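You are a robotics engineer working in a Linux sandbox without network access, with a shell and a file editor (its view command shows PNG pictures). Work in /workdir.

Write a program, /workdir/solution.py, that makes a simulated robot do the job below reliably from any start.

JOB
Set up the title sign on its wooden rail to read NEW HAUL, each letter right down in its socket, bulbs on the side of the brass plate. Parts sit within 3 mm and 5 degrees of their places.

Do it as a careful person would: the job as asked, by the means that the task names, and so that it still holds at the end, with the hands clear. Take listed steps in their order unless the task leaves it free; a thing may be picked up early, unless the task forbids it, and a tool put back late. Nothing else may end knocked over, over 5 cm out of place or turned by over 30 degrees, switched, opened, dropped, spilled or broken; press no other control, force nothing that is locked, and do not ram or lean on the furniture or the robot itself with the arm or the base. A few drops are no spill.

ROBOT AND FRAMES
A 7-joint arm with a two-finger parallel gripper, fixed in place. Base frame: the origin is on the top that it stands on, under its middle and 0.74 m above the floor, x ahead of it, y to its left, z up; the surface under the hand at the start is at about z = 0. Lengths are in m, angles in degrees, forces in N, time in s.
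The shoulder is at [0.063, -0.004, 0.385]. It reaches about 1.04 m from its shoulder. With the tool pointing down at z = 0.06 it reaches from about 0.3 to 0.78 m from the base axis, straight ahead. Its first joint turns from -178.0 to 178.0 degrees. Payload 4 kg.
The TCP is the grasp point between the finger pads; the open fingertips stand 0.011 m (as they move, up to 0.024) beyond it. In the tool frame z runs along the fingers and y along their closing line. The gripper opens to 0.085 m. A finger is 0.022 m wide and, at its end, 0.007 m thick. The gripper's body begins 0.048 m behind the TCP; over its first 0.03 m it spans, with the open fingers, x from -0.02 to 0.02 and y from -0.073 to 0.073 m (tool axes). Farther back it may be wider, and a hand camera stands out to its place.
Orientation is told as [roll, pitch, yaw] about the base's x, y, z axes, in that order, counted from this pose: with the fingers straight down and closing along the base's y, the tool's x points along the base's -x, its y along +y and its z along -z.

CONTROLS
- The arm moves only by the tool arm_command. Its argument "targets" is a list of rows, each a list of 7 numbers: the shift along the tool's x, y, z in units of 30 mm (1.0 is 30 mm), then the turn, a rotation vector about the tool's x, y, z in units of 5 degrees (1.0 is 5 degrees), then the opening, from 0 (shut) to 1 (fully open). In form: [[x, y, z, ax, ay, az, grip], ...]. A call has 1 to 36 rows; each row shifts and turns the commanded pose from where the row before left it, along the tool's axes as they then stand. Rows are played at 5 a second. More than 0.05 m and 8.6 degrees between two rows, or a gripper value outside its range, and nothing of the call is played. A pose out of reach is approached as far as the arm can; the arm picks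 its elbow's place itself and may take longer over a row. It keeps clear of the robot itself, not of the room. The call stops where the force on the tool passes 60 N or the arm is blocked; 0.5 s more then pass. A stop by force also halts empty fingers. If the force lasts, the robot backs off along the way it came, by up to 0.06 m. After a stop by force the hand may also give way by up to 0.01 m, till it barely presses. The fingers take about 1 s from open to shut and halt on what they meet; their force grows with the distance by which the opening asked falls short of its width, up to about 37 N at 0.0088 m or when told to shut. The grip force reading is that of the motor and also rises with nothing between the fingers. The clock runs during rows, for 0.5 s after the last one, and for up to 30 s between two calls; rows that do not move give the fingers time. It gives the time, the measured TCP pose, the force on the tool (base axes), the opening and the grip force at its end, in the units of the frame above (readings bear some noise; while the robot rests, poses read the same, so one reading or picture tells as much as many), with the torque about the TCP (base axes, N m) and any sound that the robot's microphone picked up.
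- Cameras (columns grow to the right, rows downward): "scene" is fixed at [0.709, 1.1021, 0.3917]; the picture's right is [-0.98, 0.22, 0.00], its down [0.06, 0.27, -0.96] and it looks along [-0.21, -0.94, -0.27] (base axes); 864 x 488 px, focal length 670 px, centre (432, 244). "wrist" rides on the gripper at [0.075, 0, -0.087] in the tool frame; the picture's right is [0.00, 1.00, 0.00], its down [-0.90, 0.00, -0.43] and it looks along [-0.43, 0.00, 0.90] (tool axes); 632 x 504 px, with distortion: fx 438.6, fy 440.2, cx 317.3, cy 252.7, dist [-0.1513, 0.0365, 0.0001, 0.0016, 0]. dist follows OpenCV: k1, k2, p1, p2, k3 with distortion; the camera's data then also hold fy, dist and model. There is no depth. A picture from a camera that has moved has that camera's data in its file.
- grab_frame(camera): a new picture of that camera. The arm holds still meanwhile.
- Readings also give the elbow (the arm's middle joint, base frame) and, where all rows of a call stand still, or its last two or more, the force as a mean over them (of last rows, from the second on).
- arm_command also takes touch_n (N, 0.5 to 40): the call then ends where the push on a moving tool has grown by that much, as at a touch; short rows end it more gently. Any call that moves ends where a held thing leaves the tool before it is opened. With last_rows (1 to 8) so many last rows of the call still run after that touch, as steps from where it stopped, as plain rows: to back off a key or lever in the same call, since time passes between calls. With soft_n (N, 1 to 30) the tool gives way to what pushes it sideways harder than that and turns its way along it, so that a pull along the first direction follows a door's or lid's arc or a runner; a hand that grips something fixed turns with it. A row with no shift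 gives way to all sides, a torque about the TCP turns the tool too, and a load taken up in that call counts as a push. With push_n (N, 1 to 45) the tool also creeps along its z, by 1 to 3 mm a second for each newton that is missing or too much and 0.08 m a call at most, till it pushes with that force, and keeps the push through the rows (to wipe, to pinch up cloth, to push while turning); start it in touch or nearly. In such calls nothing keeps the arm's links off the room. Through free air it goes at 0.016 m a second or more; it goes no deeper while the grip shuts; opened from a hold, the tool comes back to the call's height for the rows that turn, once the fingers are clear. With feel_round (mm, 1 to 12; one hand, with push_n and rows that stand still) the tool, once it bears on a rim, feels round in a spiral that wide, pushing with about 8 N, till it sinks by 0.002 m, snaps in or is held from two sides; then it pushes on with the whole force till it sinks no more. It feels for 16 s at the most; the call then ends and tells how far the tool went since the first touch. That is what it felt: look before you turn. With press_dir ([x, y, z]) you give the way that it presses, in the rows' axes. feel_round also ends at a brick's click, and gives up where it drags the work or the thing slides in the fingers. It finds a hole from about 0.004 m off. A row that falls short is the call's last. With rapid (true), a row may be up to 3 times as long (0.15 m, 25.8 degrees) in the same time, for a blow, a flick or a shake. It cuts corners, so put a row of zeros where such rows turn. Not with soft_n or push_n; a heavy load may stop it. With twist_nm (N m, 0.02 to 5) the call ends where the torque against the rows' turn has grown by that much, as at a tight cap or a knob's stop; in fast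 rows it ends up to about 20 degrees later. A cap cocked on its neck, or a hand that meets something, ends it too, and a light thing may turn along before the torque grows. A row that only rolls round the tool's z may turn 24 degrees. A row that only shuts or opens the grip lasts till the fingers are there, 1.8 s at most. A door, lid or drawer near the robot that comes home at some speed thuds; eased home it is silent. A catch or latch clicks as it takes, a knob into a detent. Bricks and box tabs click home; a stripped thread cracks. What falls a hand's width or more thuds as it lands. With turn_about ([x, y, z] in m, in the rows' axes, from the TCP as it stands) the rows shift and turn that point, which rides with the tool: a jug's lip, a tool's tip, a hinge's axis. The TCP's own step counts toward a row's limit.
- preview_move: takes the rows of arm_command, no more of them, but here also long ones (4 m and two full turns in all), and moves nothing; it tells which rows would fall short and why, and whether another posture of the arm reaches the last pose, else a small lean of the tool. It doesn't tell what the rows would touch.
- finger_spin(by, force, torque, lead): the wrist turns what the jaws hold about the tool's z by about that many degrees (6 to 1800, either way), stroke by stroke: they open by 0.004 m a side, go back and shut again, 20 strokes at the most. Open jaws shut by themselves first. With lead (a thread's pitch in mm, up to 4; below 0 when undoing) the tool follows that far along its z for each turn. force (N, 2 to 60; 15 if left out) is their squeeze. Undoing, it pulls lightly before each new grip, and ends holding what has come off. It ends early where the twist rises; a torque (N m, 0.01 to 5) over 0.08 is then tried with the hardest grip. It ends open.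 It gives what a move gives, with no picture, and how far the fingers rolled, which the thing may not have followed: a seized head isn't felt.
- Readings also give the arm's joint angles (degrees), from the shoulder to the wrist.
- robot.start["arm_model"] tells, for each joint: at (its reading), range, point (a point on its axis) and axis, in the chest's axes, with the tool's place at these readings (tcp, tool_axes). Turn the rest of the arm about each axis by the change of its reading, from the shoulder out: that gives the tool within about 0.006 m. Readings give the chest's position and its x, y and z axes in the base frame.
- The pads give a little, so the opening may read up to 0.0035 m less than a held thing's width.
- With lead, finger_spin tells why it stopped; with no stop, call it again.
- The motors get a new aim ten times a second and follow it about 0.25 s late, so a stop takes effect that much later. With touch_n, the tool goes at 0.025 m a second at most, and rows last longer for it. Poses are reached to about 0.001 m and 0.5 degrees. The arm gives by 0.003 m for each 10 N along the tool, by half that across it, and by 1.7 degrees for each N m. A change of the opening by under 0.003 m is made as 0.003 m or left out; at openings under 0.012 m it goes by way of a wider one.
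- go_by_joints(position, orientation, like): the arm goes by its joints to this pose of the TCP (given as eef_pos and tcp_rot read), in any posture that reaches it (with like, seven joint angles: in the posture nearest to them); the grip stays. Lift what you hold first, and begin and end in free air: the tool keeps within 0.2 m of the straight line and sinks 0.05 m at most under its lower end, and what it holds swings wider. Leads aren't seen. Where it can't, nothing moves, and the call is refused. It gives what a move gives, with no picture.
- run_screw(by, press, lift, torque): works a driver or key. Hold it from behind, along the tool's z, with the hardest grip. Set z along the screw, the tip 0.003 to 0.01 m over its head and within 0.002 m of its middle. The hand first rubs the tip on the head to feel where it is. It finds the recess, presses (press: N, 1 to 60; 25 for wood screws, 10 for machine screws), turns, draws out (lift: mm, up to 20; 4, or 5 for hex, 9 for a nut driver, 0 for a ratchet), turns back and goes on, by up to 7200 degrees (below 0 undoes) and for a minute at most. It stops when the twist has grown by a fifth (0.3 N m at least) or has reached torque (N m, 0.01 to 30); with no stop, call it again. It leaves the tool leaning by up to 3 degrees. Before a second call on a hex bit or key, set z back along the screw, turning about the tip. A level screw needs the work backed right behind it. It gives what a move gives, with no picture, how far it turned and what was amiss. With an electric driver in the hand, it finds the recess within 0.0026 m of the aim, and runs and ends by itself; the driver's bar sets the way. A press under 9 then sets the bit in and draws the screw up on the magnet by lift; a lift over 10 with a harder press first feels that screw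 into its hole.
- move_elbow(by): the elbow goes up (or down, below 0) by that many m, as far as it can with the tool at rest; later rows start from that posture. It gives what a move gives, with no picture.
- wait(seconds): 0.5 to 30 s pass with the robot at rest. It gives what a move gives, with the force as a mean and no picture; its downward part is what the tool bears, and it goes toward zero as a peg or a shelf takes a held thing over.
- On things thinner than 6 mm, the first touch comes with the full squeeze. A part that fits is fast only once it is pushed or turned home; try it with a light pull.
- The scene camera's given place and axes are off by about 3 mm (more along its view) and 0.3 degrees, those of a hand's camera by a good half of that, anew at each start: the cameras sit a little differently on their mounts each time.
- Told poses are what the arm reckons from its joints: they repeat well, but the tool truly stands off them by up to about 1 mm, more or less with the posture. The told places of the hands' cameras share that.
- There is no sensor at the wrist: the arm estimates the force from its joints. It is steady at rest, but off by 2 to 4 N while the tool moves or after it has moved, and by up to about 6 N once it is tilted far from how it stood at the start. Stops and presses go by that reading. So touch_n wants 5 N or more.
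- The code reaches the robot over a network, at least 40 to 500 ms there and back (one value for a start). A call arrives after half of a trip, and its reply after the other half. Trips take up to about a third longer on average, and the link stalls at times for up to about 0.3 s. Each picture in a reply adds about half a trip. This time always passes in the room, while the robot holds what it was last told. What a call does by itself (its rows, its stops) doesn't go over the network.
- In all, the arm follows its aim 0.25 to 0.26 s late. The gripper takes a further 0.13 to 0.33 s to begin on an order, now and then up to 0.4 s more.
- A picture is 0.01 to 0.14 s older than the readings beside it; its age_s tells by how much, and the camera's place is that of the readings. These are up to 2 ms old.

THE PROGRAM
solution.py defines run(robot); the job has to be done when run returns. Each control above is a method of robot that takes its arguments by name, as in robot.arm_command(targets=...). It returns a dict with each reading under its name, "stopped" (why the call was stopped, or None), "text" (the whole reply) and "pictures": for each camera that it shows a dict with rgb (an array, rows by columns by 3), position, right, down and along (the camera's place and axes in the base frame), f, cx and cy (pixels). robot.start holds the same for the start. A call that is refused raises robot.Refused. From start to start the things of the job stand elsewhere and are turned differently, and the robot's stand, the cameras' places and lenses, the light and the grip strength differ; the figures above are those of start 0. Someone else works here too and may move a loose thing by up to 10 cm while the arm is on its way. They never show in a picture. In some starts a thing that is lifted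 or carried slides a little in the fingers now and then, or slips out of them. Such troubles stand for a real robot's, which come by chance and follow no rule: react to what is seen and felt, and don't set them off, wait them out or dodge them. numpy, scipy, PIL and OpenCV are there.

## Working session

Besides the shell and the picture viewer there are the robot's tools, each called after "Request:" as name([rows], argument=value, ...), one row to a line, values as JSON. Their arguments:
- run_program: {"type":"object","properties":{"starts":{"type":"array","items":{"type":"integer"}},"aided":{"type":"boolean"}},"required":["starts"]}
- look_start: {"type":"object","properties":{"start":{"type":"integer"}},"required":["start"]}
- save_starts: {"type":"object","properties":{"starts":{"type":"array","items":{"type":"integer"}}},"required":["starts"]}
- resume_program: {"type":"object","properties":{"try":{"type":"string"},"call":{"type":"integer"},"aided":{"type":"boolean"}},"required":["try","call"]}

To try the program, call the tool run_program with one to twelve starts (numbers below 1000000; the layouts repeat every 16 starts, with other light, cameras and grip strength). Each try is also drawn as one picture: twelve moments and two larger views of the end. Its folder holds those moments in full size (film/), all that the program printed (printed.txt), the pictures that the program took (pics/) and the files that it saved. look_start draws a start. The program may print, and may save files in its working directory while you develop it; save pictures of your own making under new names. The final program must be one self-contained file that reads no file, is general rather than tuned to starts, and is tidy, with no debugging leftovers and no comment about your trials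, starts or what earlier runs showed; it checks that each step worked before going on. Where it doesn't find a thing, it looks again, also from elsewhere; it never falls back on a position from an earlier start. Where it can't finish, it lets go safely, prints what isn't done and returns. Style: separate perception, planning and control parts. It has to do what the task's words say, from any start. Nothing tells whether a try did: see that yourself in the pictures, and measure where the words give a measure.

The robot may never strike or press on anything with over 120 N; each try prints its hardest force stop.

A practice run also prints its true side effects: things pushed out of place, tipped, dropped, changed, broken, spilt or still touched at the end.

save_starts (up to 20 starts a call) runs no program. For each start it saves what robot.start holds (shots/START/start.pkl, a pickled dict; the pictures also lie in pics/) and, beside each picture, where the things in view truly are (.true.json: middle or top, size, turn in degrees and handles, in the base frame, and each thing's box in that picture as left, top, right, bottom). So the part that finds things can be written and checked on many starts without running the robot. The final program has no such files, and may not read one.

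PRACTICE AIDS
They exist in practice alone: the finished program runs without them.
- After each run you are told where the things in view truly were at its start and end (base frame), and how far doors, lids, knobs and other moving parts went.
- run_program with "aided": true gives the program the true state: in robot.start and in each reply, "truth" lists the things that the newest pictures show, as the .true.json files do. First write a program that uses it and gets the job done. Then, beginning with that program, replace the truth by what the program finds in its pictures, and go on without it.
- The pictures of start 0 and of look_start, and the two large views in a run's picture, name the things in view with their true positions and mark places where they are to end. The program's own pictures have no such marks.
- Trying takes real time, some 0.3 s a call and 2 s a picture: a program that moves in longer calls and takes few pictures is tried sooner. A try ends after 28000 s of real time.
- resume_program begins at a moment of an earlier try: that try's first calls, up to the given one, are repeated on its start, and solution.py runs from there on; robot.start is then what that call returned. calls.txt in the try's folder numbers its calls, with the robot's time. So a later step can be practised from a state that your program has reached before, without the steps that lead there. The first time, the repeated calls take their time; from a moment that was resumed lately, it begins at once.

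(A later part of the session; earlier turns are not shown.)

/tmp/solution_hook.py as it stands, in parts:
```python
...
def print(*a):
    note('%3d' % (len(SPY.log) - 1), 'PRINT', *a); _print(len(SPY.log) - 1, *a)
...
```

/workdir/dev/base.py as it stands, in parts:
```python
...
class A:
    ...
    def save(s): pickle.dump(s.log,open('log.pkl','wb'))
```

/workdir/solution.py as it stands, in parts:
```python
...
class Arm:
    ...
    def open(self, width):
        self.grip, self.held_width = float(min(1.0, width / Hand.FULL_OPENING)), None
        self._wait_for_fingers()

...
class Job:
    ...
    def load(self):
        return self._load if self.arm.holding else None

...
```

View /workdir/runs/045_start117/film.png

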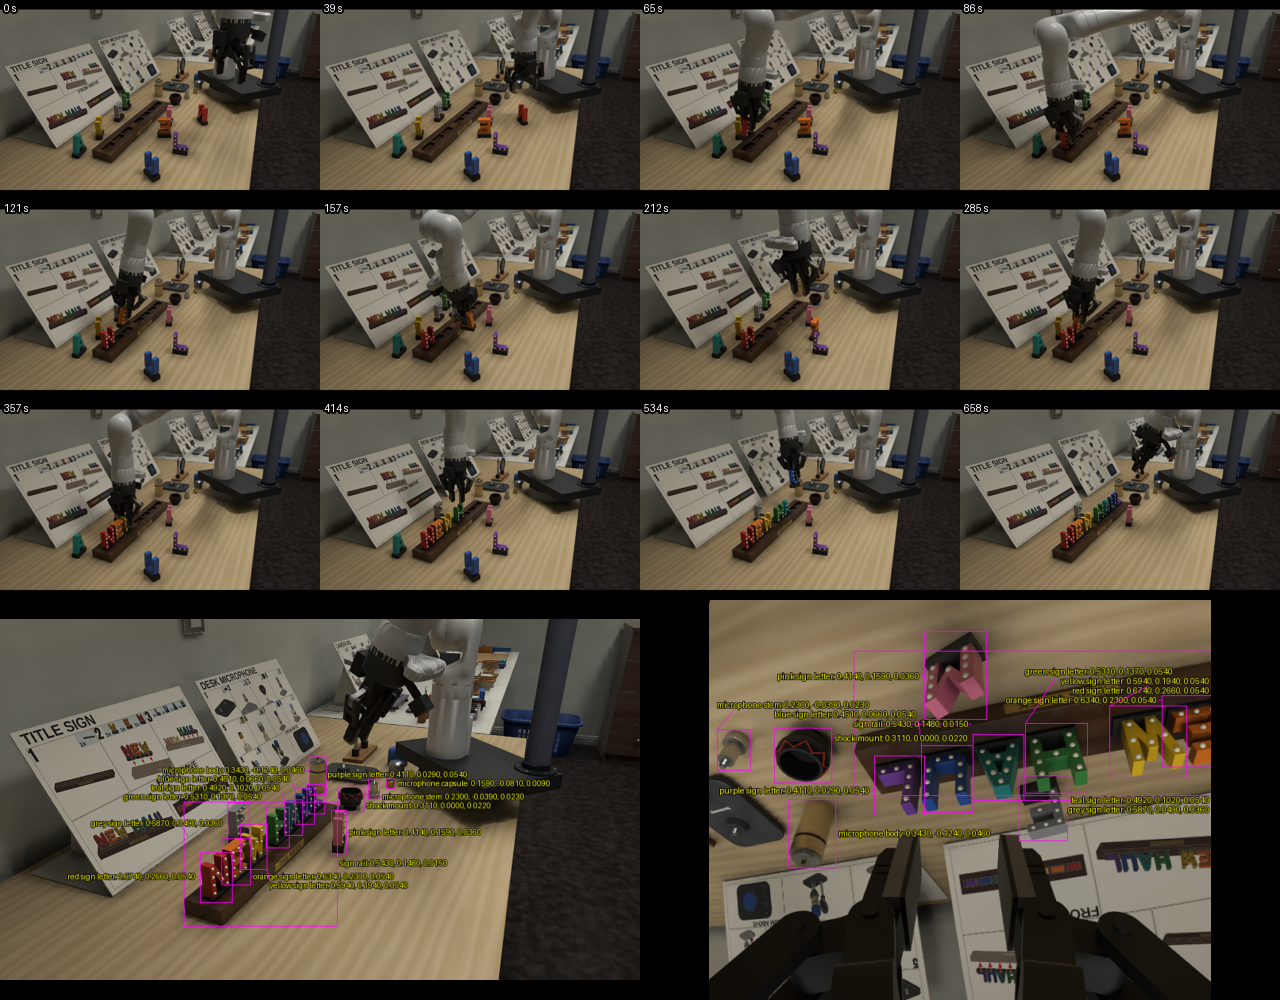

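Request:
run_program(starts=[126,128,129,130,131,132,133,134,135,136,137,138], aided=false)

```text
start 126: the program ran to its end; ended at 519 s after 261 calls; force stops 0; side effects: none; picture: runs/046_start126/film.png
truly, at the start (base frame, m): sign rail middle [0.513, 0.143, 0.015], turned -137.0 degrees; red sign letter middle [0.29, 0.155, 0.036], turned -30.0 degrees; orange sign letter middle [0.428, 0.291, 0.036], turned -48.0 degrees; yellow sign letter middle [0.615, 0.097, 0.036], turned 63.0 degrees; green sign letter middle [0.454, -0.063, 0.036], turned 48.0 degrees; teal sign letter middle [0.662, 0.171, 0.036], turned -123.0 degrees; blue sign letter middle [0.464, 0.387, 0.036], turned 158.0 degrees; purple sign letter middle [0.466, 0.229, 0.036], turned -122.0 degrees; pink sign letter middle [0.378, 0.124, 0.036], turned -120.0 degrees; grey sign letter middle [0.552, 0.014, 0.036], turned -130.0 degrees; sign leaflet middle [0.692, -0.062, 0.133], turned -142.0 degrees
truly, at the end (base frame, m): sign rail middle [0.513, 0.142, 0.015], turned -137.0 degrees; red sign letter middle [0.643, 0.262, 0.054], turned -137.0 degrees; orange sign letter middle [0.604, 0.226, 0.054], turned -138.0 degrees; yellow sign letter middle [0.564, 0.189, 0.054], turned -137.0 degrees; green sign letter middle [0.502, 0.132, 0.054], turned -137.0 degrees; teal sign letter middle [0.463, 0.096, 0.054], turned -137.0 degrees; blue sign letter middle [0.423, 0.059, 0.054], turned -137.0 degrees; purple sign letter middle [0.383, 0.022, 0.054], turned -137.0 degrees; pink sign letter middle [0.378, 0.124, 0.036], turned -120.0 degrees; shock mount middle [0.276, -0.035, 0.022], turned -135.0 degrees; grey sign letter middle [0.552, 0.014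, 0.036], turned -130.0 degrees; microphone stem middle [0.194, -0.074, 0.023], turned -135.0 degrees; microphone body middle [0.308, -0.159, 0.046], turned -135.0 degrees; sign leaflet middle [0.692, -0.062, 0.133], turned -142.0 degrees
H: it caught on the socket's rim
The sign reads NEW HAUL.

start 128: the program ran to its end; ended at 501 s after 248 calls; force stops 0; side effects: none; picture: runs/046_start128/film.png
truly, at the start (base frame, m): sign rail middle [0.644, 0.266, 0.015], turned -138.0 degrees; red sign letter middle [0.364, 0.19, 0.036], turned 31.0 degrees; orange sign letter middle [0.563, 0.314, 0.036], turned -138.0 degrees; yellow sign letter middle [0.712, 0.215, 0.036], turned -107.0 degrees; green sign letter middle [0.557, 0.036, 0.036], turned -41.0 degrees; teal sign letter middle [0.777, 0.273, 0.036], turned 34.0 degrees; blue sign letter middle [0.541, 0.424, 0.036], turned -29.0 degrees; purple sign letter middle [0.506, 0.351, 0.036], turned 114.0 degrees; pink sign letter middle [0.484, 0.23, 0.036], turned -120.0 degrees; shock mount middle [0.382, 0.071, 0.022], turned -135.0 degrees; grey sign letter middle [0.658, 0.12, 0.036], turned -130.0 degrees; microphone stem middle [0.301, 0.032, 0.023], turned -135.0 degrees; microphone body middle [0.414, -0.053, 0.046], turned -135.0 degrees; microphone capsule middle [0.23, -0.011, 0.009], turned -135.0 degrees; sign leaflet middle [0.838, 0.073, 0.133], turned -130.0 degrees
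truly, at the end (base frame, m): sign rail middle [0.644, 0.266, 0.015], turned -138.0 degrees; red sign letter middle [0.774, 0.385, 0.054], turned -138.0 degrees; orange sign letter middle [0.734, 0.349, 0.054], turned -138.0 degrees; yellow sign letter middle [0.694, 0.312, 0.054], turned -137.0 degrees; green sign letter middle [0.632, 0.255, 0.054], turned -138.0 degrees; teal sign letter middle [0.593, 0.219, 0.054], turned -138.0 degrees; blue sign letter middle [0.553, 0.182, 0.054], turned -138.0 degrees; purple sign letter middle [0.513, 0.146, 0.054], turned -138.0 degrees; pink sign letter middle [0.484, 0.23, 0.036], turned -120.0 degrees; grey sign letter middle [0.658, 0.12, 0.036], turned -130.0 degrees; shock mount middle [0.382, 0.071, 0.022], turned -135.0 degrees; microphone stem middle [0.301, 0.032, 0.023], turned -135.0 degrees; microphone body middle [0.414, -0.053, 0.046], turned -135.0 degrees; sign leaflet middle [0.838, 0.073, 0.133], turned -130.0 degrees
The sign reads NEW HAUL.

start 129: the program ran to its end; ended at 501 s after 232 calls; force stops 0; side effects: none; picture: runs/046_start129/film.png
truly, at the start (base frame, m): sign rail middle [0.555, 0.151, 0.015], turned -135.0 degrees; red sign letter middle [0.313, 0.197, 0.036], turned 31.0 degrees; orange sign letter middle [0.395, 0.283, 0.036], turned 8.0 degrees; yellow sign letter middle [0.661, 0.096, 0.036], turned 107.0 degrees; green sign letter middle [0.518, -0.004, 0.036], turned -168.0 degrees; teal sign letter middle [0.779, 0.318, 0.036], turned 97.0 degrees; blue sign letter middle [0.655, 0.409, 0.036], turned 20.0 degrees; purple sign letter middle [0.534, 0.288, 0.036], turned -176.0 degrees; microphone body middle [0.343, -0.124, 0.046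], turned -135.0 degrees; light switch rocker middle [0.555, -0.414, 0.403], turned to 7.0 degrees (shut -7.0, open 7.0); microphone leaflet middle [0.409, -0.381, 0.133], turned -135.0 degrees; grey sign letter middle [0.587, 0.049, 0.036], turned -130.0 degrees; shock mount middle [0.311, 0.0, 0.022], turned -135.0 degrees; microphone stem middle [0.23, -0.039, 0.023], turned -135.0 degrees; microphone base middle [0.222, -0.193, 0.016], turned -135.0 degrees; sign leaflet middle [0.796, 0.006, 0.133], turned -134.0 degrees
truly, at the end (base frame, m): sign rail middle [0.555, 0.151, 0.015], turned -135.0 degrees; red sign letter middle [0.681, 0.276, 0.054], turned -135.0 degrees; orange sign letter middle [0.642, 0.238, 0.054], turned -135.0 degrees; yellow sign letter middle [0.604, 0.2, 0.054], turned -136.0 degrees; green sign letter middle [0.544, 0.14, 0.054], turned -135.0 degrees; teal sign letter middle [0.506, 0.103, 0.054], turned -135.0 degrees; blue sign letter middle [0.467, 0.064, 0.054], turned -136.0 degrees; purple sign letter middle [0.429, 0.026, 0.054], turned -135.0 degrees; pink sign letter middle [0.414, 0.159, 0.036], turned -120.0 degrees; shock mount middle [0.311, 0.0, 0.022], turned -135.0 degrees; grey sign letter middle [0.587, 0.049, 0.036], turned -130.0 degrees; microphone stem middle [0.23, -0.039, 0.023], turned -135.0 degrees; microphone body middle [0.343, -0.124, 0.046], turned -135.0 degrees; microphone capsule middle [0.159, -0.081, 0.009], turned -135.0 degrees
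truly, parts that move: light switch rocker turns from -7 (shut) to 7 (open) degrees: 7 at the start, 7 to 7 on the way, 7 at the end
The sign reads NEW HAUL.

start 130: the program ran to its end; ended at 463 s after 233 calls; force stops 0; side effects: none; picture: runs/046_start130/film.png
truly, at the start (base frame, m): sign rail middle [0.528, 0.097, 0.015], turned -136.0 degrees; red sign letter middle [0.288, 0.011, 0.036], turned 23.0 degrees; orange sign letter middle [0.442, 0.253, 0.036], turned -92.0 degrees; yellow sign letter middle [0.582, 0.004, 0.036], turned 157.0 degrees; green sign letter middle [0.445, -0.14, 0.036], turned -125.0 degrees; teal sign letter middle [0.694, 0.146, 0.036], turned -152.0 degrees; blue sign letter middle [0.519, 0.315, 0.036], turned -75.0 degrees; purple sign letter middle [0.345, 0.178, 0.036], turned -73.0 degrees; grey sign letter middle [0.516, -0.021, 0.036], turned -130.0 degrees; sign leaflet middle [0.678, -0.112, 0.133], turned -135.0 degrees; pink sign letter middle [0.343, 0.088, 0.036], turned -120.0 degrees; shock mount middle [0.24, -0.071, 0.022], turned -135.0 degrees; microphone body middle [0.272, -0.195, 0.046], turned -135.0 degrees
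truly, at the end (base frame, m): sign rail middle [0.528, 0.096, 0.015], turned -136.0 degrees; red sign letter middle [0.654, 0.219, 0.054], turned -136.0 degrees; orange sign letter middle [0.616, 0.181, 0.054], turned -136.0 degrees; yellow sign letter middle [0.577, 0.143, 0.054], turned -136.0 degrees; green sign letter middle [0.517, 0.086, 0.054], turned -136.0 degrees; teal sign letter middle [0.478, 0.048, 0.054], turned -136.0 degrees; blue sign letter middle [0.439, 0.01, 0.054], turned -136.0 degrees; purple sign letter middle [0.401, -0.028, 0.054], turned -137.0 degrees; pink sign letter middle [0.343, 0.088, 0.036], turned -120.0 degrees; grey sign letter middle [0.516, -0.021, 0.036], turned -130.0 degrees; shock mount middle [0.24, -0.071, 0.022], turned -135.0 degrees; microphone stem middle [0.159, -0.11, 0.023], turned -135.0 degrees; microphone body middle [0.272, -0.195, 0.046], turned -135.0 degrees; sign leaflet middle [0.678, -0.112, 0.133], turned -135.0 degrees
The sign reads NEW HAUL.

start 131: the program ran to its end; ended at 791 s after 373 calls; force stops 0; side effects: none; picture: runs/046_start131/film.png
truly, at the start (base frame, m): sign rail middle [0.493, 0.129, 0.015], turned -136.0 degrees; red sign letter middle [0.276, 0.124, 0.036], turned 24.0 degrees; orange sign letter middle [0.416, 0.256, 0.036], turned 6.0 degrees; yellow sign letter middle [0.536, 0.064, 0.036], turned -132.0 degrees; green sign letter middle [0.404, -0.109, 0.036], turned 19.0 degrees; teal sign letter middle [0.648, 0.085, 0.036], turned 12.0 degrees; blue sign letter middle [0.512, 0.358, 0.036], turned -71.0 degrees; purple sign letter middle [0.481, 0.233, 0.036], turned -161.0 degrees; light switch rocker middle [0.485, -0.485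, 0.403], turned to 7.0 degrees (shut -7.0, open 7.0); sign leaflet middle [0.683, -0.088, 0.133], turned -133.0 degrees; grey sign letter middle [0.516, -0.021, 0.036], turned -130.0 degrees; microphone body middle [0.272, -0.195, 0.046], turned -135.0 degrees; microphone leaflet middle [0.338, -0.452, 0.133], turned -135.0 degrees; shock mount middle [0.24, -0.071, 0.022], turned -135.0 degrees
truly, at the end (base frame, m): sign rail middle [0.493, 0.128, 0.015], turned -136.0 degrees; red sign letter middle [0.621, 0.251, 0.054], turned -136.0 degrees; orange sign letter middle [0.582, 0.214, 0.054], turned -136.0 degrees; yellow sign letter middle [0.543, 0.177, 0.054], turned -136.0 degrees; green sign letter middle [0.482, 0.118, 0.054], turned -135.0 degrees; teal sign letter middle [0.443, 0.08, 0.054], turned -136.0 degrees; blue sign letter middle [0.405, 0.042, 0.054], turned -136.0 degrees; purple sign letter middle [0.366, 0.005, 0.054], turned -137.0 degrees; pink sign letter middle [0.343, 0.088, 0.036], turned -120.0 degrees; grey sign letter middle [0.516, -0.021, 0.036], turned -130.0 degrees; shock mount middle [0.24, -0.071, 0.022], turned -135.0 degrees; microphone stem middle [0.159, -0.11, 0.023], turned -135.0 degrees; microphone body middle [0.272, -0.195, 0.046], turned -135.0 degrees; sign leaflet middle [0.683, -0.088, 0.133], turned -133.0 degrees
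truly, parts that move: light switch rocker turns from -7 (shut) to 7 (open) degrees: 7 at the start, 7 to 7 on the way, 7 at the end
A: it slipped out of the fingers
L: it caught on the socket's rim
The sign reads NEW HAUL.

start 132: the program ran to its end; ended at 1081 s after 446 calls; force stops 0; side effects: none; picture: runs/046_start132/film.png
truly, at the start (base frame, m): sign rail middle [0.516, 0.12, 0.015], turned -135.0 degrees; red sign letter middle [0.283, 0.219, 0.036], turned 70.0 degrees; orange sign letter middle [0.42, 0.248, 0.036], turned 150.0 degrees; yellow sign letter middle [0.603, 0.086, 0.036], turned 109.0 degrees; green sign letter middle [0.493, -0.035, 0.036], turned -147.0 degrees; teal sign letter middle [0.672, 0.135, 0.036], turned 168.0 degrees; blue sign letter middle [0.544, 0.275, 0.036], turned -134.0 degrees; purple sign letter middle [0.476, 0.201, 0.036], turned 143.0 degrees; pink sign letter middle [0.378, 0.124, 0.036], turned -120.0 degrees; grey sign letter middle [0.552, 0.014, 0.036], turned -130.0 degrees; sign leaflet middle [0.738, -0.049, 0.133], turned -134.0 degrees; shock mount middle [0.276, -0.035, 0.022], turned -135.0 degrees
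truly, at the end (base frame, m): sign rail middle [0.516, 0.12, 0.015], turned -135.0 degrees; red sign letter middle [0.641, 0.245, 0.054], turned -135.0 degrees; orange sign letter middle [0.603, 0.206, 0.054], turned -135.0 degrees; yellow sign letter middle [0.565, 0.168, 0.054], turned -135.0 degrees; green sign letter middle [0.505, 0.109, 0.054], turned -135.0 degrees; teal sign letter middle [0.468, 0.07, 0.054], turned -135.0 degrees; blue sign letter middle [0.43, 0.032, 0.054], turned -135.0 degrees; purple sign letter middle [0.392, -0.006, 0.054], turned -135.0 degrees; pink sign letter middle [0.378, 0.124, 0.036], turned -120.0 degrees; shock mount middle [0.276, -0.035, 0.022], turned -135.0 degrees; grey sign letter middle [0.552, 0.014, 0.036], turned -130.0 degrees; microphone stem middle [0.194, -0.074, 0.023], turned -135.0 degrees; microphone body middle [0.308, -0.159, 0.046], turned -135.0 degrees; microphone capsule middle [0.124, -0.117, 0.009], turned -135.0 degrees
N: it slipped out of the fingers
N: it slipped out of the fingers
U: it caught on the socket's rim
U: it caught on the socket's rim
The sign reads NEW HAUL.

start 133: the program ran to its end; ended at 677 s after 278 calls; force stops 0; side effects: none; picture: runs/046_start133/film.png
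truly, at the start (base frame, m): sign rail middle [0.542, 0.148, 0.015], turned -138.0 degrees; red sign letter middle [0.29, 0.202, 0.036], turned -95.0 degrees; orange sign letter middle [0.469, 0.237, 0.036], turned -20.0 degrees; yellow sign letter middle [0.683, 0.151, 0.036], turned 73.0 degrees; green sign letter middle [0.532, -0.039, 0.036], turned -130.0 degrees; teal sign letter middle [0.762, 0.231, 0.036], turned 53.0 degrees; blue sign letter middle [0.585, 0.418, 0.036], turned -75.0 degrees; purple sign letter middle [0.46, 0.349, 0.036], turned 144.0 degrees; pink sign letter middle [0.414, 0.159, 0.036], turned -120.0 degrees; shock mount middle [0.311, 0.0, 0.022], turned -135.0 degrees; grey sign letter middle [0.587, 0.049, 0.036], turned -130.0 degrees; microphone stem middle [0.23, -0.039, 0.023], turned -135.0 degrees; microphone body middle [0.343, -0.124, 0.046], turned -135.0 degrees
truly, at the end (base frame, m): sign rail middle [0.541, 0.148, 0.015], turned -138.0 degrees; red sign letter middle [0.673, 0.266, 0.054], turned -138.0 degrees; orange sign letter middle [0.633, 0.23, 0.054], turned -138.0 degrees; yellow sign letter middle [0.593, 0.194, 0.054], turned -138.0 degrees; green sign letter middle [0.53, 0.138, 0.054], turned -138.0 degrees; teal sign letter middle [0.49, 0.102, 0.054], turned -138.0 degrees; blue sign letter middle [0.45, 0.066, 0.054], turned -138.0 degrees; purple sign letter middle [0.41, 0.03, 0.054], turned -138.0 degrees; pink sign letter middle [0.414, 0.159, 0.036], turned -120.0 degrees; shock mount middle [0.311, 0.0, 0.022], turned -135.0 degrees; grey sign letter middle [0.587, 0.049, 0.036], turned -130.0 degrees; microphone stem middle [0.23, -0.039, 0.023], turned -135.0 degrees; microphone body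 middle [0.343, -0.124, 0.046], turned -135.0 degrees; microphone capsule middle [0.159, -0.081, 0.009], turned -135.0 degrees
E: it slipped out of the fingers
The sign reads NEW HAUL.

start 134: the program ran to its end; ended at 680 s after 272 calls; force stops 0; side effects: none; picture: runs/046_start134/film.png
truly, at the start (base frame, m): sign rail middle [0.503, 0.115, 0.015], turned -138.0 degrees; red sign letter middle [0.246, 0.137, 0.036], turned -98.0 degrees; orange sign letter middle [0.495, 0.328, 0.036], turned -102.0 degrees; yellow sign letter middle [0.692, 0.113, 0.036], turned -3.0 degrees; green sign letter middle [0.5, -0.028, 0.036], turned -6.0 degrees; teal sign letter middle [0.743, 0.231, 0.036], turned 54.0 degrees; blue sign letter middle [0.613, 0.416, 0.036], turned 7.0 degrees; purple sign letter middle [0.453, 0.222, 0.036], turned -81.0 degrees; grey sign letter middle [0.552, 0.014, 0.036], turned -130.0 degrees; pink sign letter middle [0.378, 0.124, 0.036], turned -120.0 degrees; sign leaflet middle [0.713, -0.078, 0.133], turned -134.0 degrees; shock mount middle [0.276, -0.035, 0.022], turned -135.0 degrees; microphone body middle [0.308, -0.159, 0.046], turned -135.0 degrees
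truly, at the end (base frame, m): sign rail middle [0.503, 0.116, 0.015], turned -138.0 degrees; red sign letter middle [0.635, 0.234, 0.054], turned -138.0 degrees; orange sign letter middle [0.595, 0.198, 0.054], turned -138.0 degrees; yellow sign letter middle [0.555, 0.162, 0.054], turned -138.0 degrees; green sign letter middle [0.492, 0.105, 0.054], turned -138.0 degrees; teal sign letter middle [0.452, 0.07, 0.054], turned -138.0 degrees; blue sign letter middle [0.411, 0.033, 0.054], turned -139.0 degrees; purple sign letter middle [0.371, -0.003, 0.054], turned -139.0 degrees; pink sign letter middle [0.378, 0.124, 0.036], turned -120.0 degrees; shock mount middle [0.276, -0.035, 0.022], turned -135.0 degrees; grey sign letter middle [0.552, 0.014, 0.036], turned -130.0 degrees; microphone stem middle [0.194, -0.074, 0.023], turned -135.0 degrees; microphone body middle [0.308, -0.159, 0.046], turned -135.0 degrees; microphone capsule middle [0.124, -0.117, 0.009], turned -135.0 degrees
The sign reads NEW HAUL.

start 135: the program ran to its end; ended at 1023 s after 422 calls; force stops 0; side effects: none; picture: runs/046_start135/film.png
truly, at the start (base frame, m): sign rail middle [0.622, 0.226, 0.015], turned -135.0 degrees; red sign letter middle [0.374, 0.215, 0.036], turned -158.0 degrees; orange sign letter middle [0.539, 0.383, 0.036], turned 15.0 degrees; yellow sign letter middle [0.729, 0.182, 0.036], turned -72.0 degrees; green sign letter middle [0.558, 0.004, 0.036], turned 145.0 degrees; teal sign letter middle [0.783, 0.248, 0.036], turned 153.0 degrees; blue sign letter middle [0.588, 0.456, 0.036], turned -132.0 degrees; purple sign letter middle [0.47, 0.331, 0.036], turned 123.0 degrees; shock mount middle [0.382, 0.071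, 0.022], turned -135.0 degrees; pink sign letter middle [0.484, 0.23, 0.036], turned -120.0 degrees; microphone body middle [0.414, -0.053, 0.046], turned -135.0 degrees; microphone stem middle [0.301, 0.032, 0.023], turned -135.0 degrees; microphone capsule middle [0.23, -0.011, 0.009], turned -135.0 degrees; grey sign letter middle [0.658, 0.12, 0.036], turned -130.0 degrees; microphone base middle [0.292, -0.123, 0.016], turned -135.0 degrees; microphone grille middle [0.177, -0.071, 0.022], turned -135.0 degrees
truly, at the end (base frame, m): sign rail middle [0.64, 0.205, 0.015], turned -143.0 degrees; red sign letter middle [0.781, 0.311, 0.054], turned -143.0 degrees; orange sign letter middle [0.738, 0.279, 0.054], turned -143.0 degrees; yellow sign letter middle [0.696, 0.246, 0.054], turned -143.0 degrees; green sign letter middle [0.628, 0.196, 0.054], turned -143.0 degrees; teal sign letter middle [0.585, 0.163, 0.054], turned -144.0 degrees; blue sign letter middle [0.542, 0.131, 0.054], turned -143.0 degrees; purple sign letter middle [0.499, 0.098, 0.054], turned -143.0 degrees; pink sign letter middle [0.484, 0.23, 0.036], turned -120.0 degrees; grey sign letter middle [0.658, 0.12, 0.036], turned -130.0 degrees; shock mount middle [0.382, 0.071, 0.022], turned -135.0 degrees; microphone stem middle [0.301, 0.032, 0.023], turned -135.0 degrees; microphone body middle [0.414, -0.053, 0.046], turned -135.0 degrees; sign leaflet middle [0.82, 0.038, 0.133], turned -135.0 degrees
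N: the rail is no longer where it was
E: it slipped out of the fingers
The sign reads NEW HAUL.

start 136: the program ran to its end; ended at 642 s after 252 calls; force stops 0; side effects: none; picture: runs/046_start136/film.png
truly, at the start (base frame, m): sign rail middle [0.537, 0.167, 0.015], turned -138.0 degrees; red sign letter middle [0.338, 0.142, 0.036], turned -136.0 degrees; orange sign letter middle [0.427, 0.306, 0.036], turned -86.0 degrees; yellow sign letter middle [0.703, 0.139, 0.036], turned -59.0 degrees; green sign letter middle [0.527, -0.088, 0.036], turned -132.0 degrees; teal sign letter middle [0.738, 0.192, 0.036], turned 169.0 degrees; blue sign letter middle [0.544, 0.301, 0.036], turned 166.0 degrees; purple sign letter middle [0.501, 0.252, 0.036], turned -168.0 degrees; grey sign letter middle [0.587, 0.049, 0.036], turned -130.0 degrees; pink sign letter middle [0.414, 0.159, 0.036], turned -120.0 degrees; sign leaflet middle [0.784, -0.008, 0.133], turned -135.0 degrees; shock mount middle [0.311, 0.0, 0.022], turned -135.0 degrees; microphone body middle [0.343, -0.124, 0.046], turned -135.0 degrees; microphone stem middle [0.23, -0.039, 0.023], turned -135.0 degrees
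truly, at the end (base frame, m): sign rail middle [0.537, 0.166, 0.015], turned -138.0 degrees; red sign letter middle [0.668, 0.286, 0.054], turned -137.0 degrees; orange sign letter middle [0.628, 0.25, 0.054], turned -137.0 degrees; yellow sign letter middle [0.588, 0.213, 0.054], turned -138.0 degrees; green sign letter middle [0.525, 0.156, 0.054], turned -138.0 degrees; teal sign letter middle [0.486, 0.119, 0.054], turned -138.0 degrees; blue sign letter middle [0.446, 0.084, 0.054], turned -138.0 degrees; purple sign letter middle [0.406, 0.047, 0.054], turned -137.0 degrees; pink sign letter middle [0.414, 0.159, 0.036], turned -120.0 degrees; shock mount middle [0.311, 0.0, 0.022], turned -135.0 degrees; grey sign letter middle [0.587, 0.049, 0.036], turned -130.0 degrees; microphone stem middle [0.23, -0.039, 0.023], turned -135.0 degrees; microphone body middle [0.343, -0.124, 0.046], turned -135.0 degrees; microphone capsule middle [0.159, -0.081, 0.009], turned -135.0 degrees
The sign reads NEW HAUL.

start 137: the program ran to its end; ended at 729 s after 334 calls; force stops 0; side effects: none; picture: runs/046_start137/film.png
truly, at the start (base frame, m): sign rail middle [0.596, 0.182, 0.015], turned -136.0 degrees; red sign letter middle [0.359, 0.182, 0.036], turned 134.0 degrees; orange sign letter middle [0.454, 0.338, 0.036], turned 84.0 degrees; yellow sign letter middle [0.687, 0.14, 0.036], turned 114.0 degrees; green sign letter middle [0.441, -0.059, 0.036], turned 2.0 degrees; teal sign letter middle [0.803, 0.229, 0.036], turned 66.0 degrees; blue sign letter middle [0.618, 0.354, 0.036], turned 171.0 degrees; purple sign letter middle [0.561, 0.334, 0.036], turned -49.0 degrees; grey sign letter middle [0.622, 0.085, 0.036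], turned -130.0 degrees; microphone body middle [0.378, -0.088, 0.046], turned -135.0 degrees; pink sign letter middle [0.449, 0.194, 0.036], turned -120.0 degrees; shock mount middle [0.346, 0.035, 0.022], turned -135.0 degrees; sign leaflet middle [0.829, 0.038, 0.133], turned -133.0 degrees; microphone stem middle [0.265, -0.004, 0.023], turned -135.0 degrees; light switch rocker middle [0.591, -0.379, 0.403], turned to 7.0 degrees (shut -7.0, open 7.0); microphone leaflet middle [0.444, -0.346, 0.133], turned -135.0 degrees
truly, at the end (base frame, m): sign rail middle [0.596, 0.182, 0.015], turned -136.0 degrees; red sign letter middle [0.723, 0.305, 0.054], turned -136.0 degrees; orange sign letter middle [0.684, 0.267, 0.054], turned -136.0 degrees; yellow sign letter middle [0.645, 0.23, 0.054], turned -137.0 degrees; green sign letter middle [0.585, 0.171, 0.054], turned -136.0 degrees; teal sign letter middle [0.546, 0.135, 0.054], turned -136.0 degrees; blue sign letter middle [0.506, 0.097, 0.054], turned -136.0 degrees; purple sign letter middle [0.468, 0.06, 0.054], turned -137.0 degrees; pink sign letter middle [0.449, 0.194, 0.036], turned -120.0 degrees; grey sign letter middle [0.622, 0.085, 0.036], turned -130.0 degrees; shock mount middle [0.346, 0.035, 0.022], turned -135.0 degrees; microphone stem middle [0.265, -0.004, 0.023], turned -135.0 degrees; microphone body middle [0.378, -0.088, 0.046], turned -135.0 degrees; microphone capsule middle [0.194, -0.046, 0.009], turned -135.0 degrees; sign leaflet middle [0.829, 0.038, 0.133], turned -133.0 degrees
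truly, parts that move: light switch rocker turns from -7 (shut) to 7 (open) degrees: 7 at the start, 7 to 7 on the way, 7 at the end
The sign reads NEW HAUL.

start 138: the program ran to its end; ended at 1054 s after 403 calls; force stops 0; side effects: none; picture: runs/046_start138/film.png
truly, at the start (base frame, m): sign rail middle [0.532, 0.151, 0.015], turned -137.0 degrees; red sign letter middle [0.344, 0.098, 0.036], turned -173.0 degrees; orange sign letter middle [0.563, 0.308, 0.036], turned 24.0 degrees; yellow sign letter middle [0.685, 0.122, 0.036], turned -1.0 degrees; green sign letter middle [0.51, -0.026, 0.036], turned -167.0 degrees; teal sign letter middle [0.739, 0.215, 0.036], turned -40.0 degrees; blue sign letter middle [0.426, 0.358, 0.036], turned 9.0 degrees; purple sign letter middle [0.437, 0.242, 0.036], turned 164.0 degrees
truly, at the end (base frame, m): sign rail middle [0.532, 0.151, 0.015], turned -137.0 degrees; red sign letter middle [0.661, 0.273, 0.054], turned -137.0 degrees; orange sign letter middle [0.622, 0.236, 0.054], turned -137.0 degrees; yellow sign letter middle [0.582, 0.199, 0.054], turned -137.0 degrees; green sign letter middle [0.521, 0.141, 0.054], turned -137.0 degrees; teal sign letter middle [0.481, 0.104, 0.054], turned -137.0 degrees; blue sign letter middle [0.442, 0.068, 0.054], turned -137.0 degrees; purple sign letter middle [0.402, 0.031, 0.054], turned -137.0 degrees; pink sign letter middle [0.414, 0.159, 0.036], turned -120.0 degrees; shock mount middle [0.311, 0.0, 0.022], turned -135.0 degrees; grey sign letter middle [0.587, 0.049, 0.036], turned -130.0 degrees; microphone stem middle [0.23, -0.039, 0.023], turned -135.0 degrees; microphone body middle [0.343, -0.124, 0.046],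 turned -135.0 degrees; microphone capsule middle [0.159, -0.081, 0.009], turned -135.0 degrees
W: it slipped out of the fingers
L: it slipped out of the fingers
The sign reads NEW HAUL.
```

```bash
cd /workdir && cat > dev/measure046.py <<'EOF'
import numpy as np
D = {
126: ((.513,.142,-137), [(.643,.262,-137),(.604,.226,-138),(.564,.189,-137),(.502,.132,-137),(.463,.096,-137),(.423,.059,-137),(.383,.022,-137)]),
128: ((.644,.266,-138), [(.774,.385,-138),(.734,.349,-138),(.694,.312,-137),(.632,.255,-138),(.593,.219,-138),(.553,.182,-138),(.513,.146,-138)]),
129: ((.555,.151,-135), [(.681,.276,-135),(.642,.238,-135),(.604,.2,-136),(.544,.14,-135),(.506,.103,-135),(.467,.064,-136),(.429,.026,-135)]),
130: ((.528,.096,-136), [(.654,.219,-136),(.616,.181,-136),(.577,.143,-136),(.517,.086,-136),(.478,.048,-136),(.439,.01,-136),(.401,-.028,-137)]),
131: ((.493,.128,-136), [(.621,.251,-136),(.582,.214,-136),(.543,.177,-136),(.482,.118,-135),(.443,.08,-136),(.405,.042,-136),(.366,.005,-137)]),
132: ((.516,.12,-135), [(.641,.245,-135),(.603,.206,-135),(.565,.168,-135),(.505,.109,-135),(.468,.07,-135),(.43,.032,-135),(.392,-.006,-135)]),
133: ((.541,.148,-138), [(.673,.266,-138),(.633,.23,-138),(.593,.194,-138),(.53,.138,-138),(.49,.102,-138),(.45,.066,-138),(.41,.03,-138)]),
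134: ((.503,.116,-138), [(.635,.234,-138),(.595,.198,-138),(.555,.162,-138),(.492,.105,-138),(.452,.07,-138),(.411,.033,-139),(.371,-.003,-139)]),
135: ((.64,.205,-143), [(.781,.311,-143),(.738,.279,-143),(.696,.246,-143),(.628,.196,-143),(.585,.163,-144),(.542,.131,-143),(.499,.098,-143)]),
136: ((.537,.166,-138), [(.668,.286,-137),(.628,.25,-137),(.588,.213,-138),(.525,.156,-138),(.486,.119,-138),(.446,.084,-138),(.406,.047,-137)]),
137: ((.596,.182,-136), [(.723,.305,-136),(.684,.267,-136),(.645,.23,-137),(.585,.171,-136),(.546,.135,-136),(.506,.097,-136),(.468,.06,-137)]),
138: ((.532,.151,-137), [(.661,.273,-137),(.622,.236,-137),(.582,.199,-137),(.521,.141,-137),(.481,.104,-137),(.442,.068,-137),(.402,.031,-137)]),
}
S = np.array([-177,-123,-69,15,69,123,177])/1000
for k,(r,L) in D.items():
    L=np.array(L); a=np.radians(r[2])
    want=np.c_[r[0]+S*np.cos(a), r[1]+S*np.sin(a)]
    print(k,'worst offset %.1f mm, worst turn %.0f deg'%(1000*np.linalg.norm(L[:,:2]-want,axis=1).max(), np.abs(L[:,2]-r[2]).max()))
EOF
python3 dev/measure046.py; head -80 runs/046_start135/calls.txt; ls runs/046_start135/pics | head -80; ls runs/046_start135/film
```

```text
126 worst offset 1.2 mm, worst turn 1 deg
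128 worst offset 1.7 mm, worst turn 1 deg
129 worst offset 1.0 mm, worst turn 1 deg
130 worst offset 1.3 mm, worst turn 1 deg
131 worst offset 1.1 mm, worst turn 1 deg
132 worst offset 1.4 mm, worst turn 0 deg
133 worst offset 0.7 mm, worst turn 0 deg
134 worst offset 1.0 mm, worst turn 1 deg
135 worst offset 1.0 mm, worst turn 1 deg
136 worst offset 1.7 mm, worst turn 1 deg
137 worst offset 1.6 mm, worst turn 1 deg
138 worst offset 1.4 mm, worst turn 0 deg
1 5.0 s arm_command
2 6.2 s wait
3 6.4 s grab_frame
4 11.6 s arm_command
5 12.8 s wait
6 13.0 s grab_frame
7 18.2 s arm_command
8 19.4 s wait
9 19.5 s grab_frame
10 41.6 s arm_command
11 45.4 s arm_command
12 47.3 s arm_command
13 48.4 s wait
14 48.6 s grab_frame
15 52.0 s arm_command
16 53.1 s wait
17 53.3 s grab_frame
18 54.8 s arm_command
19 57.3 s arm_command
20 59.4 s arm_command
21 61.2 s arm_command
22 62.4 s wait
23 62.5 s grab_frame
24 75.0 s arm_command
25 82.1 s arm_command
26 87.3 s arm_command
27 88.2 s arm_command
28 89.0 s arm_command
29 89.9 s arm_command
30 91.1 s wait
31 91.2 s grab_frame
32 97.0 s arm_command
33 104.1 s arm_command
34 107.4 s arm_command
35 108.2 s arm_command
36 109.4 s wait
37 109.5 s grab_frame
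38 111.7 s arm_command
39 115.1 s arm_command
40 116.7 s arm_command
41 119.0 s arm_command
42 123.9 s arm_command
43 124.8 s arm_command
44 125.9 s wait
45 126.1 s grab_frame
46 131.1 s arm_command
47 132.3 s wait
48 132.5 s grab_frame
49 137.7 s arm_command
50 138.9 s wait
51 139.1 s grab_frame
52 155.8 s grab_frame
53 158.7 s arm_command
54 159.9 s wait
55 160.0 s grab_frame
56 165.3 s arm_command
57 166.2 s arm_command
58 167.3 s wait
59 167.5 s grab_frame
60 172.8 s arm_command
61 173.9 s wait
62 174.1 s grab_frame
63 191.8 s arm_command
64 193.3 s arm_command
65 194.4 s wait
66 194.6 s grab_frame
67 198.0 s arm_command
68 199.1 s wait
69 199.3 s grab_frame
70 200.9 s arm_command
71 203.4 s arm_command
72 205.4 s arm_command
73 207.3 s arm_command
74 208.4 s wait
75 208.6 s grab_frame
76 218.3 s arm_command
77 222.8 s arm_command
78 224.0 s wait
79 224.1 s grab_frame
80 228.5 s arm_command
000_scene.json
000_scene.png
000_wrist.json
000_wrist.png
004_wrist.json
004_wrist.png
008_wrist.json
008_wrist.png
012_wrist.json
012_wrist.png
019_wrist.json
019_wrist.png
023_wrist.json
023_wrist.png
030_wrist.json
030_wrist.png
041_wrist.json
041_wrist.png
049_wrist.json
049_wrist.png
060_wrist.json
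060_wrist.png
063_wrist.json
063_wrist.png
067_wrist.json
067_wrist.png
068_scene.json
068_scene.png
071_wrist.json
071_wrist.png
076_wrist.json
076_wrist.png
079_wrist.json
079_wrist.png
085_wrist.json
085_wrist.png
088_wrist.json
088_wrist.png
095_wrist.json
095_wrist.png
100_wrist.json
100_wrist.png
103_wrist.json
103_wrist.png
110_wrist.json
110_wrist.png
118_wrist.json
118_wrist.png
122_wrist.json
122_wrist.png
128_wrist.json
128_wrist.png
133_wrist.json
133_wrist.png
140_wrist.json
140_wrist.png
149_wrist.json
149_wrist.png
152_wrist.json
152_wrist.png
158_wrist.json
158_wrist.png
163_wrist.json
163_wrist.png
169_wrist.json
169_wrist.png
173_wrist.json
173_wrist.png
176_wrist.json
176_wrist.png
177_scene.json
177_scene.png
180_wrist.json
180_wrist.png
183_wrist.json
183_wrist.png
186_wrist.json
186_wrist.png
191_wrist.json
191_wrist.png
00_0s.png
01_42s.png
02_75s.png
03_119s.png
04_165s.png
05_218s.png
06_281s.png
07_363s.png
08_481s.png
09_690s.png
10_845s.png
11_1023s.png
```

View /workdir/runs/046_start135/film.png

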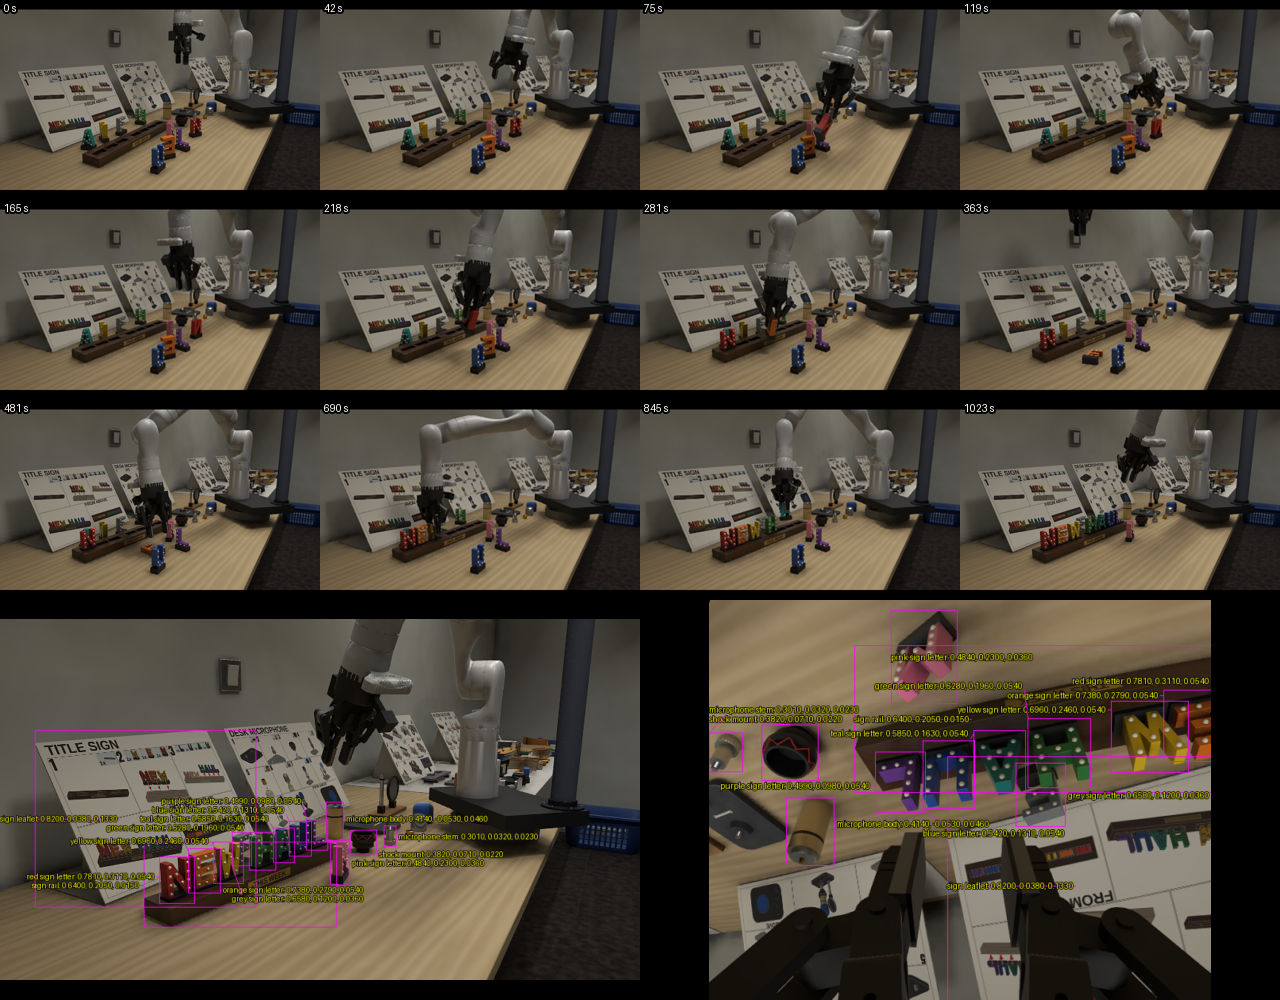

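```bash
cd /workdir && python3 - <<'EOF'
from PIL import Image
import json
d='runs/046_start135/'
ims=[Image.open(d+'pics/%s_wrist.png'%n).convert('RGB') for n in ('030','041','049','060')]
W,H=ims[0].size
o=Image.new('RGB',(2*W,2*H))
for i,im in enumerate(ims): o.paste(im,((i%2)*W,(i//2)*H))
o.save('v/s135_wrist.png')
for n in ('030','041','049','060'):
    j=json.load(open(d+'pics/%s_wrist.json'%n)); print(n,{k:j[k] for k in j if k in('position','along','right')})
a=Image.open(d+'film/02_75s.png').convert('RGB'); b=Image.open(d+'film/03_119s.png').convert('RGB')
o=Image.new('RGB',(a.width,2*a.height)); o.paste(a,(0,0)); o.paste(b,(0,a.height)); o.save('v/s135_film.png'); print(o.size)
EOF
ls src dev | head -120; wc -l src/*; grep -n "no longer where" -B40 -A25 solution.py | sed -n 1,200p
```

```text
030 {'position': [0.2753, 0.1953, 0.1672], 'right': [-0.321, 0.9167, -0.238], 'along': [0.6155, 0.0109, -0.7881]}
041 {'position': [0.6572, 0.2871, 0.175], 'right': [-0.698, 0.6967, -0.1654], 'along': [0.5589, 0.3858, -0.734]}
049 {'position': [0.4912, 0.294, 0.1402], 'right': [0.5004, -0.8657, 0.0054], 'along': [-0.7722, -0.4491, -0.4495]}
060 {'position': [0.5413, 0.054, 0.499], 'right': [-0.985, 0.1722, 0.0035], 'along': [0.0605, 0.3654, -0.9288]}
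(640, 800)
dev:
_all.py
_old.py
ba.py
ba1.0.pkl
ba2.2.pkl
bad.pkl
base.py
bounce.py
build.sh
calls.py
chk.py
cmd.py
col.py
colours.pkl
drop.py
e1.py
e2.py
e3.py
e4.py
e5.py
e6.py
ed.py
edit_spare.py
fake.py
hook.py
knock.py
l89.py
l89b.py
lib.py
measure038.py
measure046.py
mface.py
moves.py
mtest.py
noroom.py
path.py
pics.py
place103.py
ptest.py
rect.py
sheet.py
show.py
slide.py
slips.py
solution_038.py
solution_045.py
src_040
src_before_lay
src_before_low
src_calibrated
src_cast
src_final1
src_pre_tidy
story.py
t1.py
t10.py
t11.py
t12.py
t13.py
t14.py
t15.py
t16.py
t17.py
t18.py
t19.py
t2.py
t20.py
t21.py
t22.py
t23.py
t24.py
t25.py
t26.py
t27.py
t28.py
t29.py
t3.py
t30.py
t31.py
t32.py
t33.py
t34.py
t35.py
t4.py
t5.py
t6.py
t7.py
t8.py
t9.py
v1.py
v2.py

src:
a_geometry.py
b_models.py
c_perception.py
d_parts.py
e_planning.py
f_control.py
g_job.py
   139 src/a_geometry.py
   114 src/b_models.py
   313 src/c_perception.py
   507 src/d_parts.py
   483 src/e_planning.py
   161 src/f_control.py
   396 src/g_job.py
  2113 total
1853-            self.bench.note(SPARE, pose)
1854-        elif self.bench.poses.pop(SPARE, None) is not None:
1855-            self.bench.clutter.block(pose[:3, 3], 27 * MM)
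1856-
1857-    def check_spare(self, views):
1858-        """Marks the spare letter for a closer look unless the views show it standing in its place."""
1859-        place = self.bench.spare_place
1860-        if place is None:
1861-            return
1862-        if self.spare_upset or not confirm_letter(SPARE, place, views, STANDING, self.bench.parts()).good:
1863-            self.unsure.add(SPARE)
1864-
1865-    def search(self, letter):
1866-        """Looks closely for a letter: where it was seen, wherever its colour shows, and all round the rail."""
1867-        rail = self.bench.poses[RAIL]
1868-        last = self.bench.poses.get(letter, self.bench.spare_place if letter is SPARE else None)
1869-        points = [] if last is None else [carry(last, letter.MIDDLE)]
1870-        spots = colour_spots(letter, self.overview + [self.arm.look_from_afar()], [0.015, 0.045])
1871-        points += [spot for spot in spots if np.linalg.norm(spot - rail[:3, 3]) < 0.55][:3]
1872-        points += [carry(rail, (x, y, 0.02)) for y in (-0.2, 0.15) for x in (-0.3, 0, 0.3)]
1873-        for point in points:
1874-            views, screens = self.look_round(point), self.bench.parts(letter)
1875-            sighting = find_anyhow(letter, self.bench.seat(letter), views, screens) if len(views) > 1 else None
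1876-            if sighting:
1877-                rail, _ = refit_rail(rail, views, self.bench.parts(RAIL), 2)
1878-                self.record(letter, sighting, rail)
1879-                self.unsure.discard(letter)
1880-                return
1881-        raise DeadEnd("it is not to be seen")
1882-
1883-    def inspect(self):
1884-        """Looks at the sign from the front. A letter that isn't plainly right is marked for a closer look."""
1885-        rail = self.bench.poses[RAIL]
1886-        front = heading(-rail[:3, 1])
1887-        views = []
1888-        for x, aside in ((-0.11, 15), (0, 0), (0.11, -15)):
1889-            point = carry(rail, (x, 0, 0.05))
1890-            views += self.look_from(close_poses(self.bench, point, [front + aside], self.shape(), 50))
1891-        rail, support = refit_rail(rail, views, self.bench.parts(RAIL), 6)
1892-        if support < 0.5:
1893:            raise Trouble("the rail is no longer where it was")
1894-        self.bench.note_rail(rail)
1895-        for letter in filter(self.bench.is_seated, WORD):
1896-            sighting = find_at_socket(letter, rail @ letter.seat, views, self.bench.parts(letter))
1897-            if not (sighting and sighting.lead > PLAIN_LEAD and is_down(rail @ letter.seat, sighting.pose)):
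1898-                self.unsure.add(letter)
1899-        self.check_spare(views)
1900-        self.inspected = True
1901-
1902-    def check_surroundings(self, view, point):
1903-        """Raises Trouble if something new shows near a point, unless two surveys have left it unexplained."""
1904-        alarms = sum(np.linalg.norm(point - other) < 0.03 for other in self.alarms)
1905-        if alarms < 2 and self.bench.clutter.strangers(view, self.bench.parts(), point, 0.13):
1906-            self.alarms.append(point)
1907-            raise Trouble("something nearby has moved")
1908-
1909-    # ---- handling a letter ----
1910-
1911-    def take(self, letter):
1912-        """Picks a letter up; one that has fallen into a tight place is first drawn out of it."""
1913-        if not final_goals(self.bench, letter):
1914-            raise DeadEnd("its place is taken")
1915-        transfer, pose = plan_transfer(self.bench, letter, self.shunned, self.lays[letter]), self.bench.poses[letter]
1916-        self.inspected = False
1917-        tight = transfer.grasp is None or is_tight(self.bench, letter, transfer.grasp)
1918-        stuck = tight and not is_upright(pose)
--
1968-            self.put_back()
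1969-            raise Trouble("there was no room to set it down elsewhere")
1970-        goal, seating = plan
1971-        if seating and load.letter is not SPARE:
1972-            self.insert()
1973-        else:
1974-            self.park(goal)
1975-
1976-    def park(self, goal):
1977-        load, planned = self.load, self.load.hold
1978-        self.go(shift(z=0.035) @ goal @ planned)
1979-        if self.bench.clutter.strangers(self.look(), self.bench.parts(), goal[:3, 3], 0.08):
1980-            self.bench.clutter.block(goal[:3, 3], 0.06)
1981-            return
1982-        if apart(planned, load.hold)[1] > 10:
1983-            return
1984-        self.arm.move(shift(z=0.02) @ goal @ load.hold, SLOW)
1985-        self.arm.follow([shift(z=-6 * MM) @ goal @ load.hold], GENTLE, touch=6)
1986-        if not is_upright(goal) or load.letter is SPARE:
1987-            self.unsure.add(load.letter)
1988-        self.lays[load.letter] += not is_upright(goal)
1989-        self.let_go(goal)
1990-
1991-    def put_back(self):
1992-        load = self.load
1993-        self.shunned.append(load.origin)
1994-        self.go(shift(z=0.04) @ load.origin)
1995-        self.arm.follow([load.origin], GENTLE, touch=6)
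1996-        self.let_go(self.arm.tool @ inverse(load.hold))
1997-
1998-    def let_go(self, pose):
1999-        self.bench.note(self.load.letter, pose)
2000-        self.arm.release()
2001-        self.arm.rise(0.06, SLOW)
2002-
2003-    def aim(self):
2004-        """Measures the rail and the held letter in one picture. Gives the seat as that picture has it."""
2005-        view = self.look()
2006-        rail, support = refit_rail(self.bench.poses[RAIL], [view], self.bench.parts(RAIL), 6)
2007-        if support < 0.5:
2008:            raise Trouble("the rail is no longer where it was")
2009-        self.bench.note_rail(rail)
2010-        return rail @ self.load.letter.seat
2011-
2012-    def insert(self):
2013-        """One attempt at the socket. The letter stays in the fingers unless it went in."""
2014-        load, planned, arm = self.load, self.load.hold, self.arm
2015-        entry = plan_entry(self.bench, load.letter, planned, load.entries)
2016-        self.go(plan_standoff(self.bench, self.bench.seat(load.letter) @ entry.low @ planned, self.shape()))
2017-        for _ in range(2):
2018-            seat = self.aim()
2019-            load.seating = load.seen
2020-            distance, angle = apart(planned, load.hold)
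2021-            if not load.seen or distance > 8 * MM or angle > 10:
2022-                return
2023-            arm.creep(seat @ entry.low @ load.hold)
2024-        load.entries += 1
2025-        if not arm.follow([seat @ entry.inside @ load.hold], GENTLE, touch=9):
2026-            arm.follow([seat @ pose @ load.hold for pose in (*entry.righting, entry.centred)], GENTLE)
2027-            arm.follow([seat @ shift(z=-5 * MM) @ load.hold], GENTLE, touch=10)
2028-            self.look()
2029-        if is_down(seat, arm.tool @ inverse(load.hold)):
2030-            self.let_go(self.bench.seat(load.letter))
2031-            return
2032-        print(f"{load.letter.name}: it caught on the socket's rim")
2033-        load.measured = False
```

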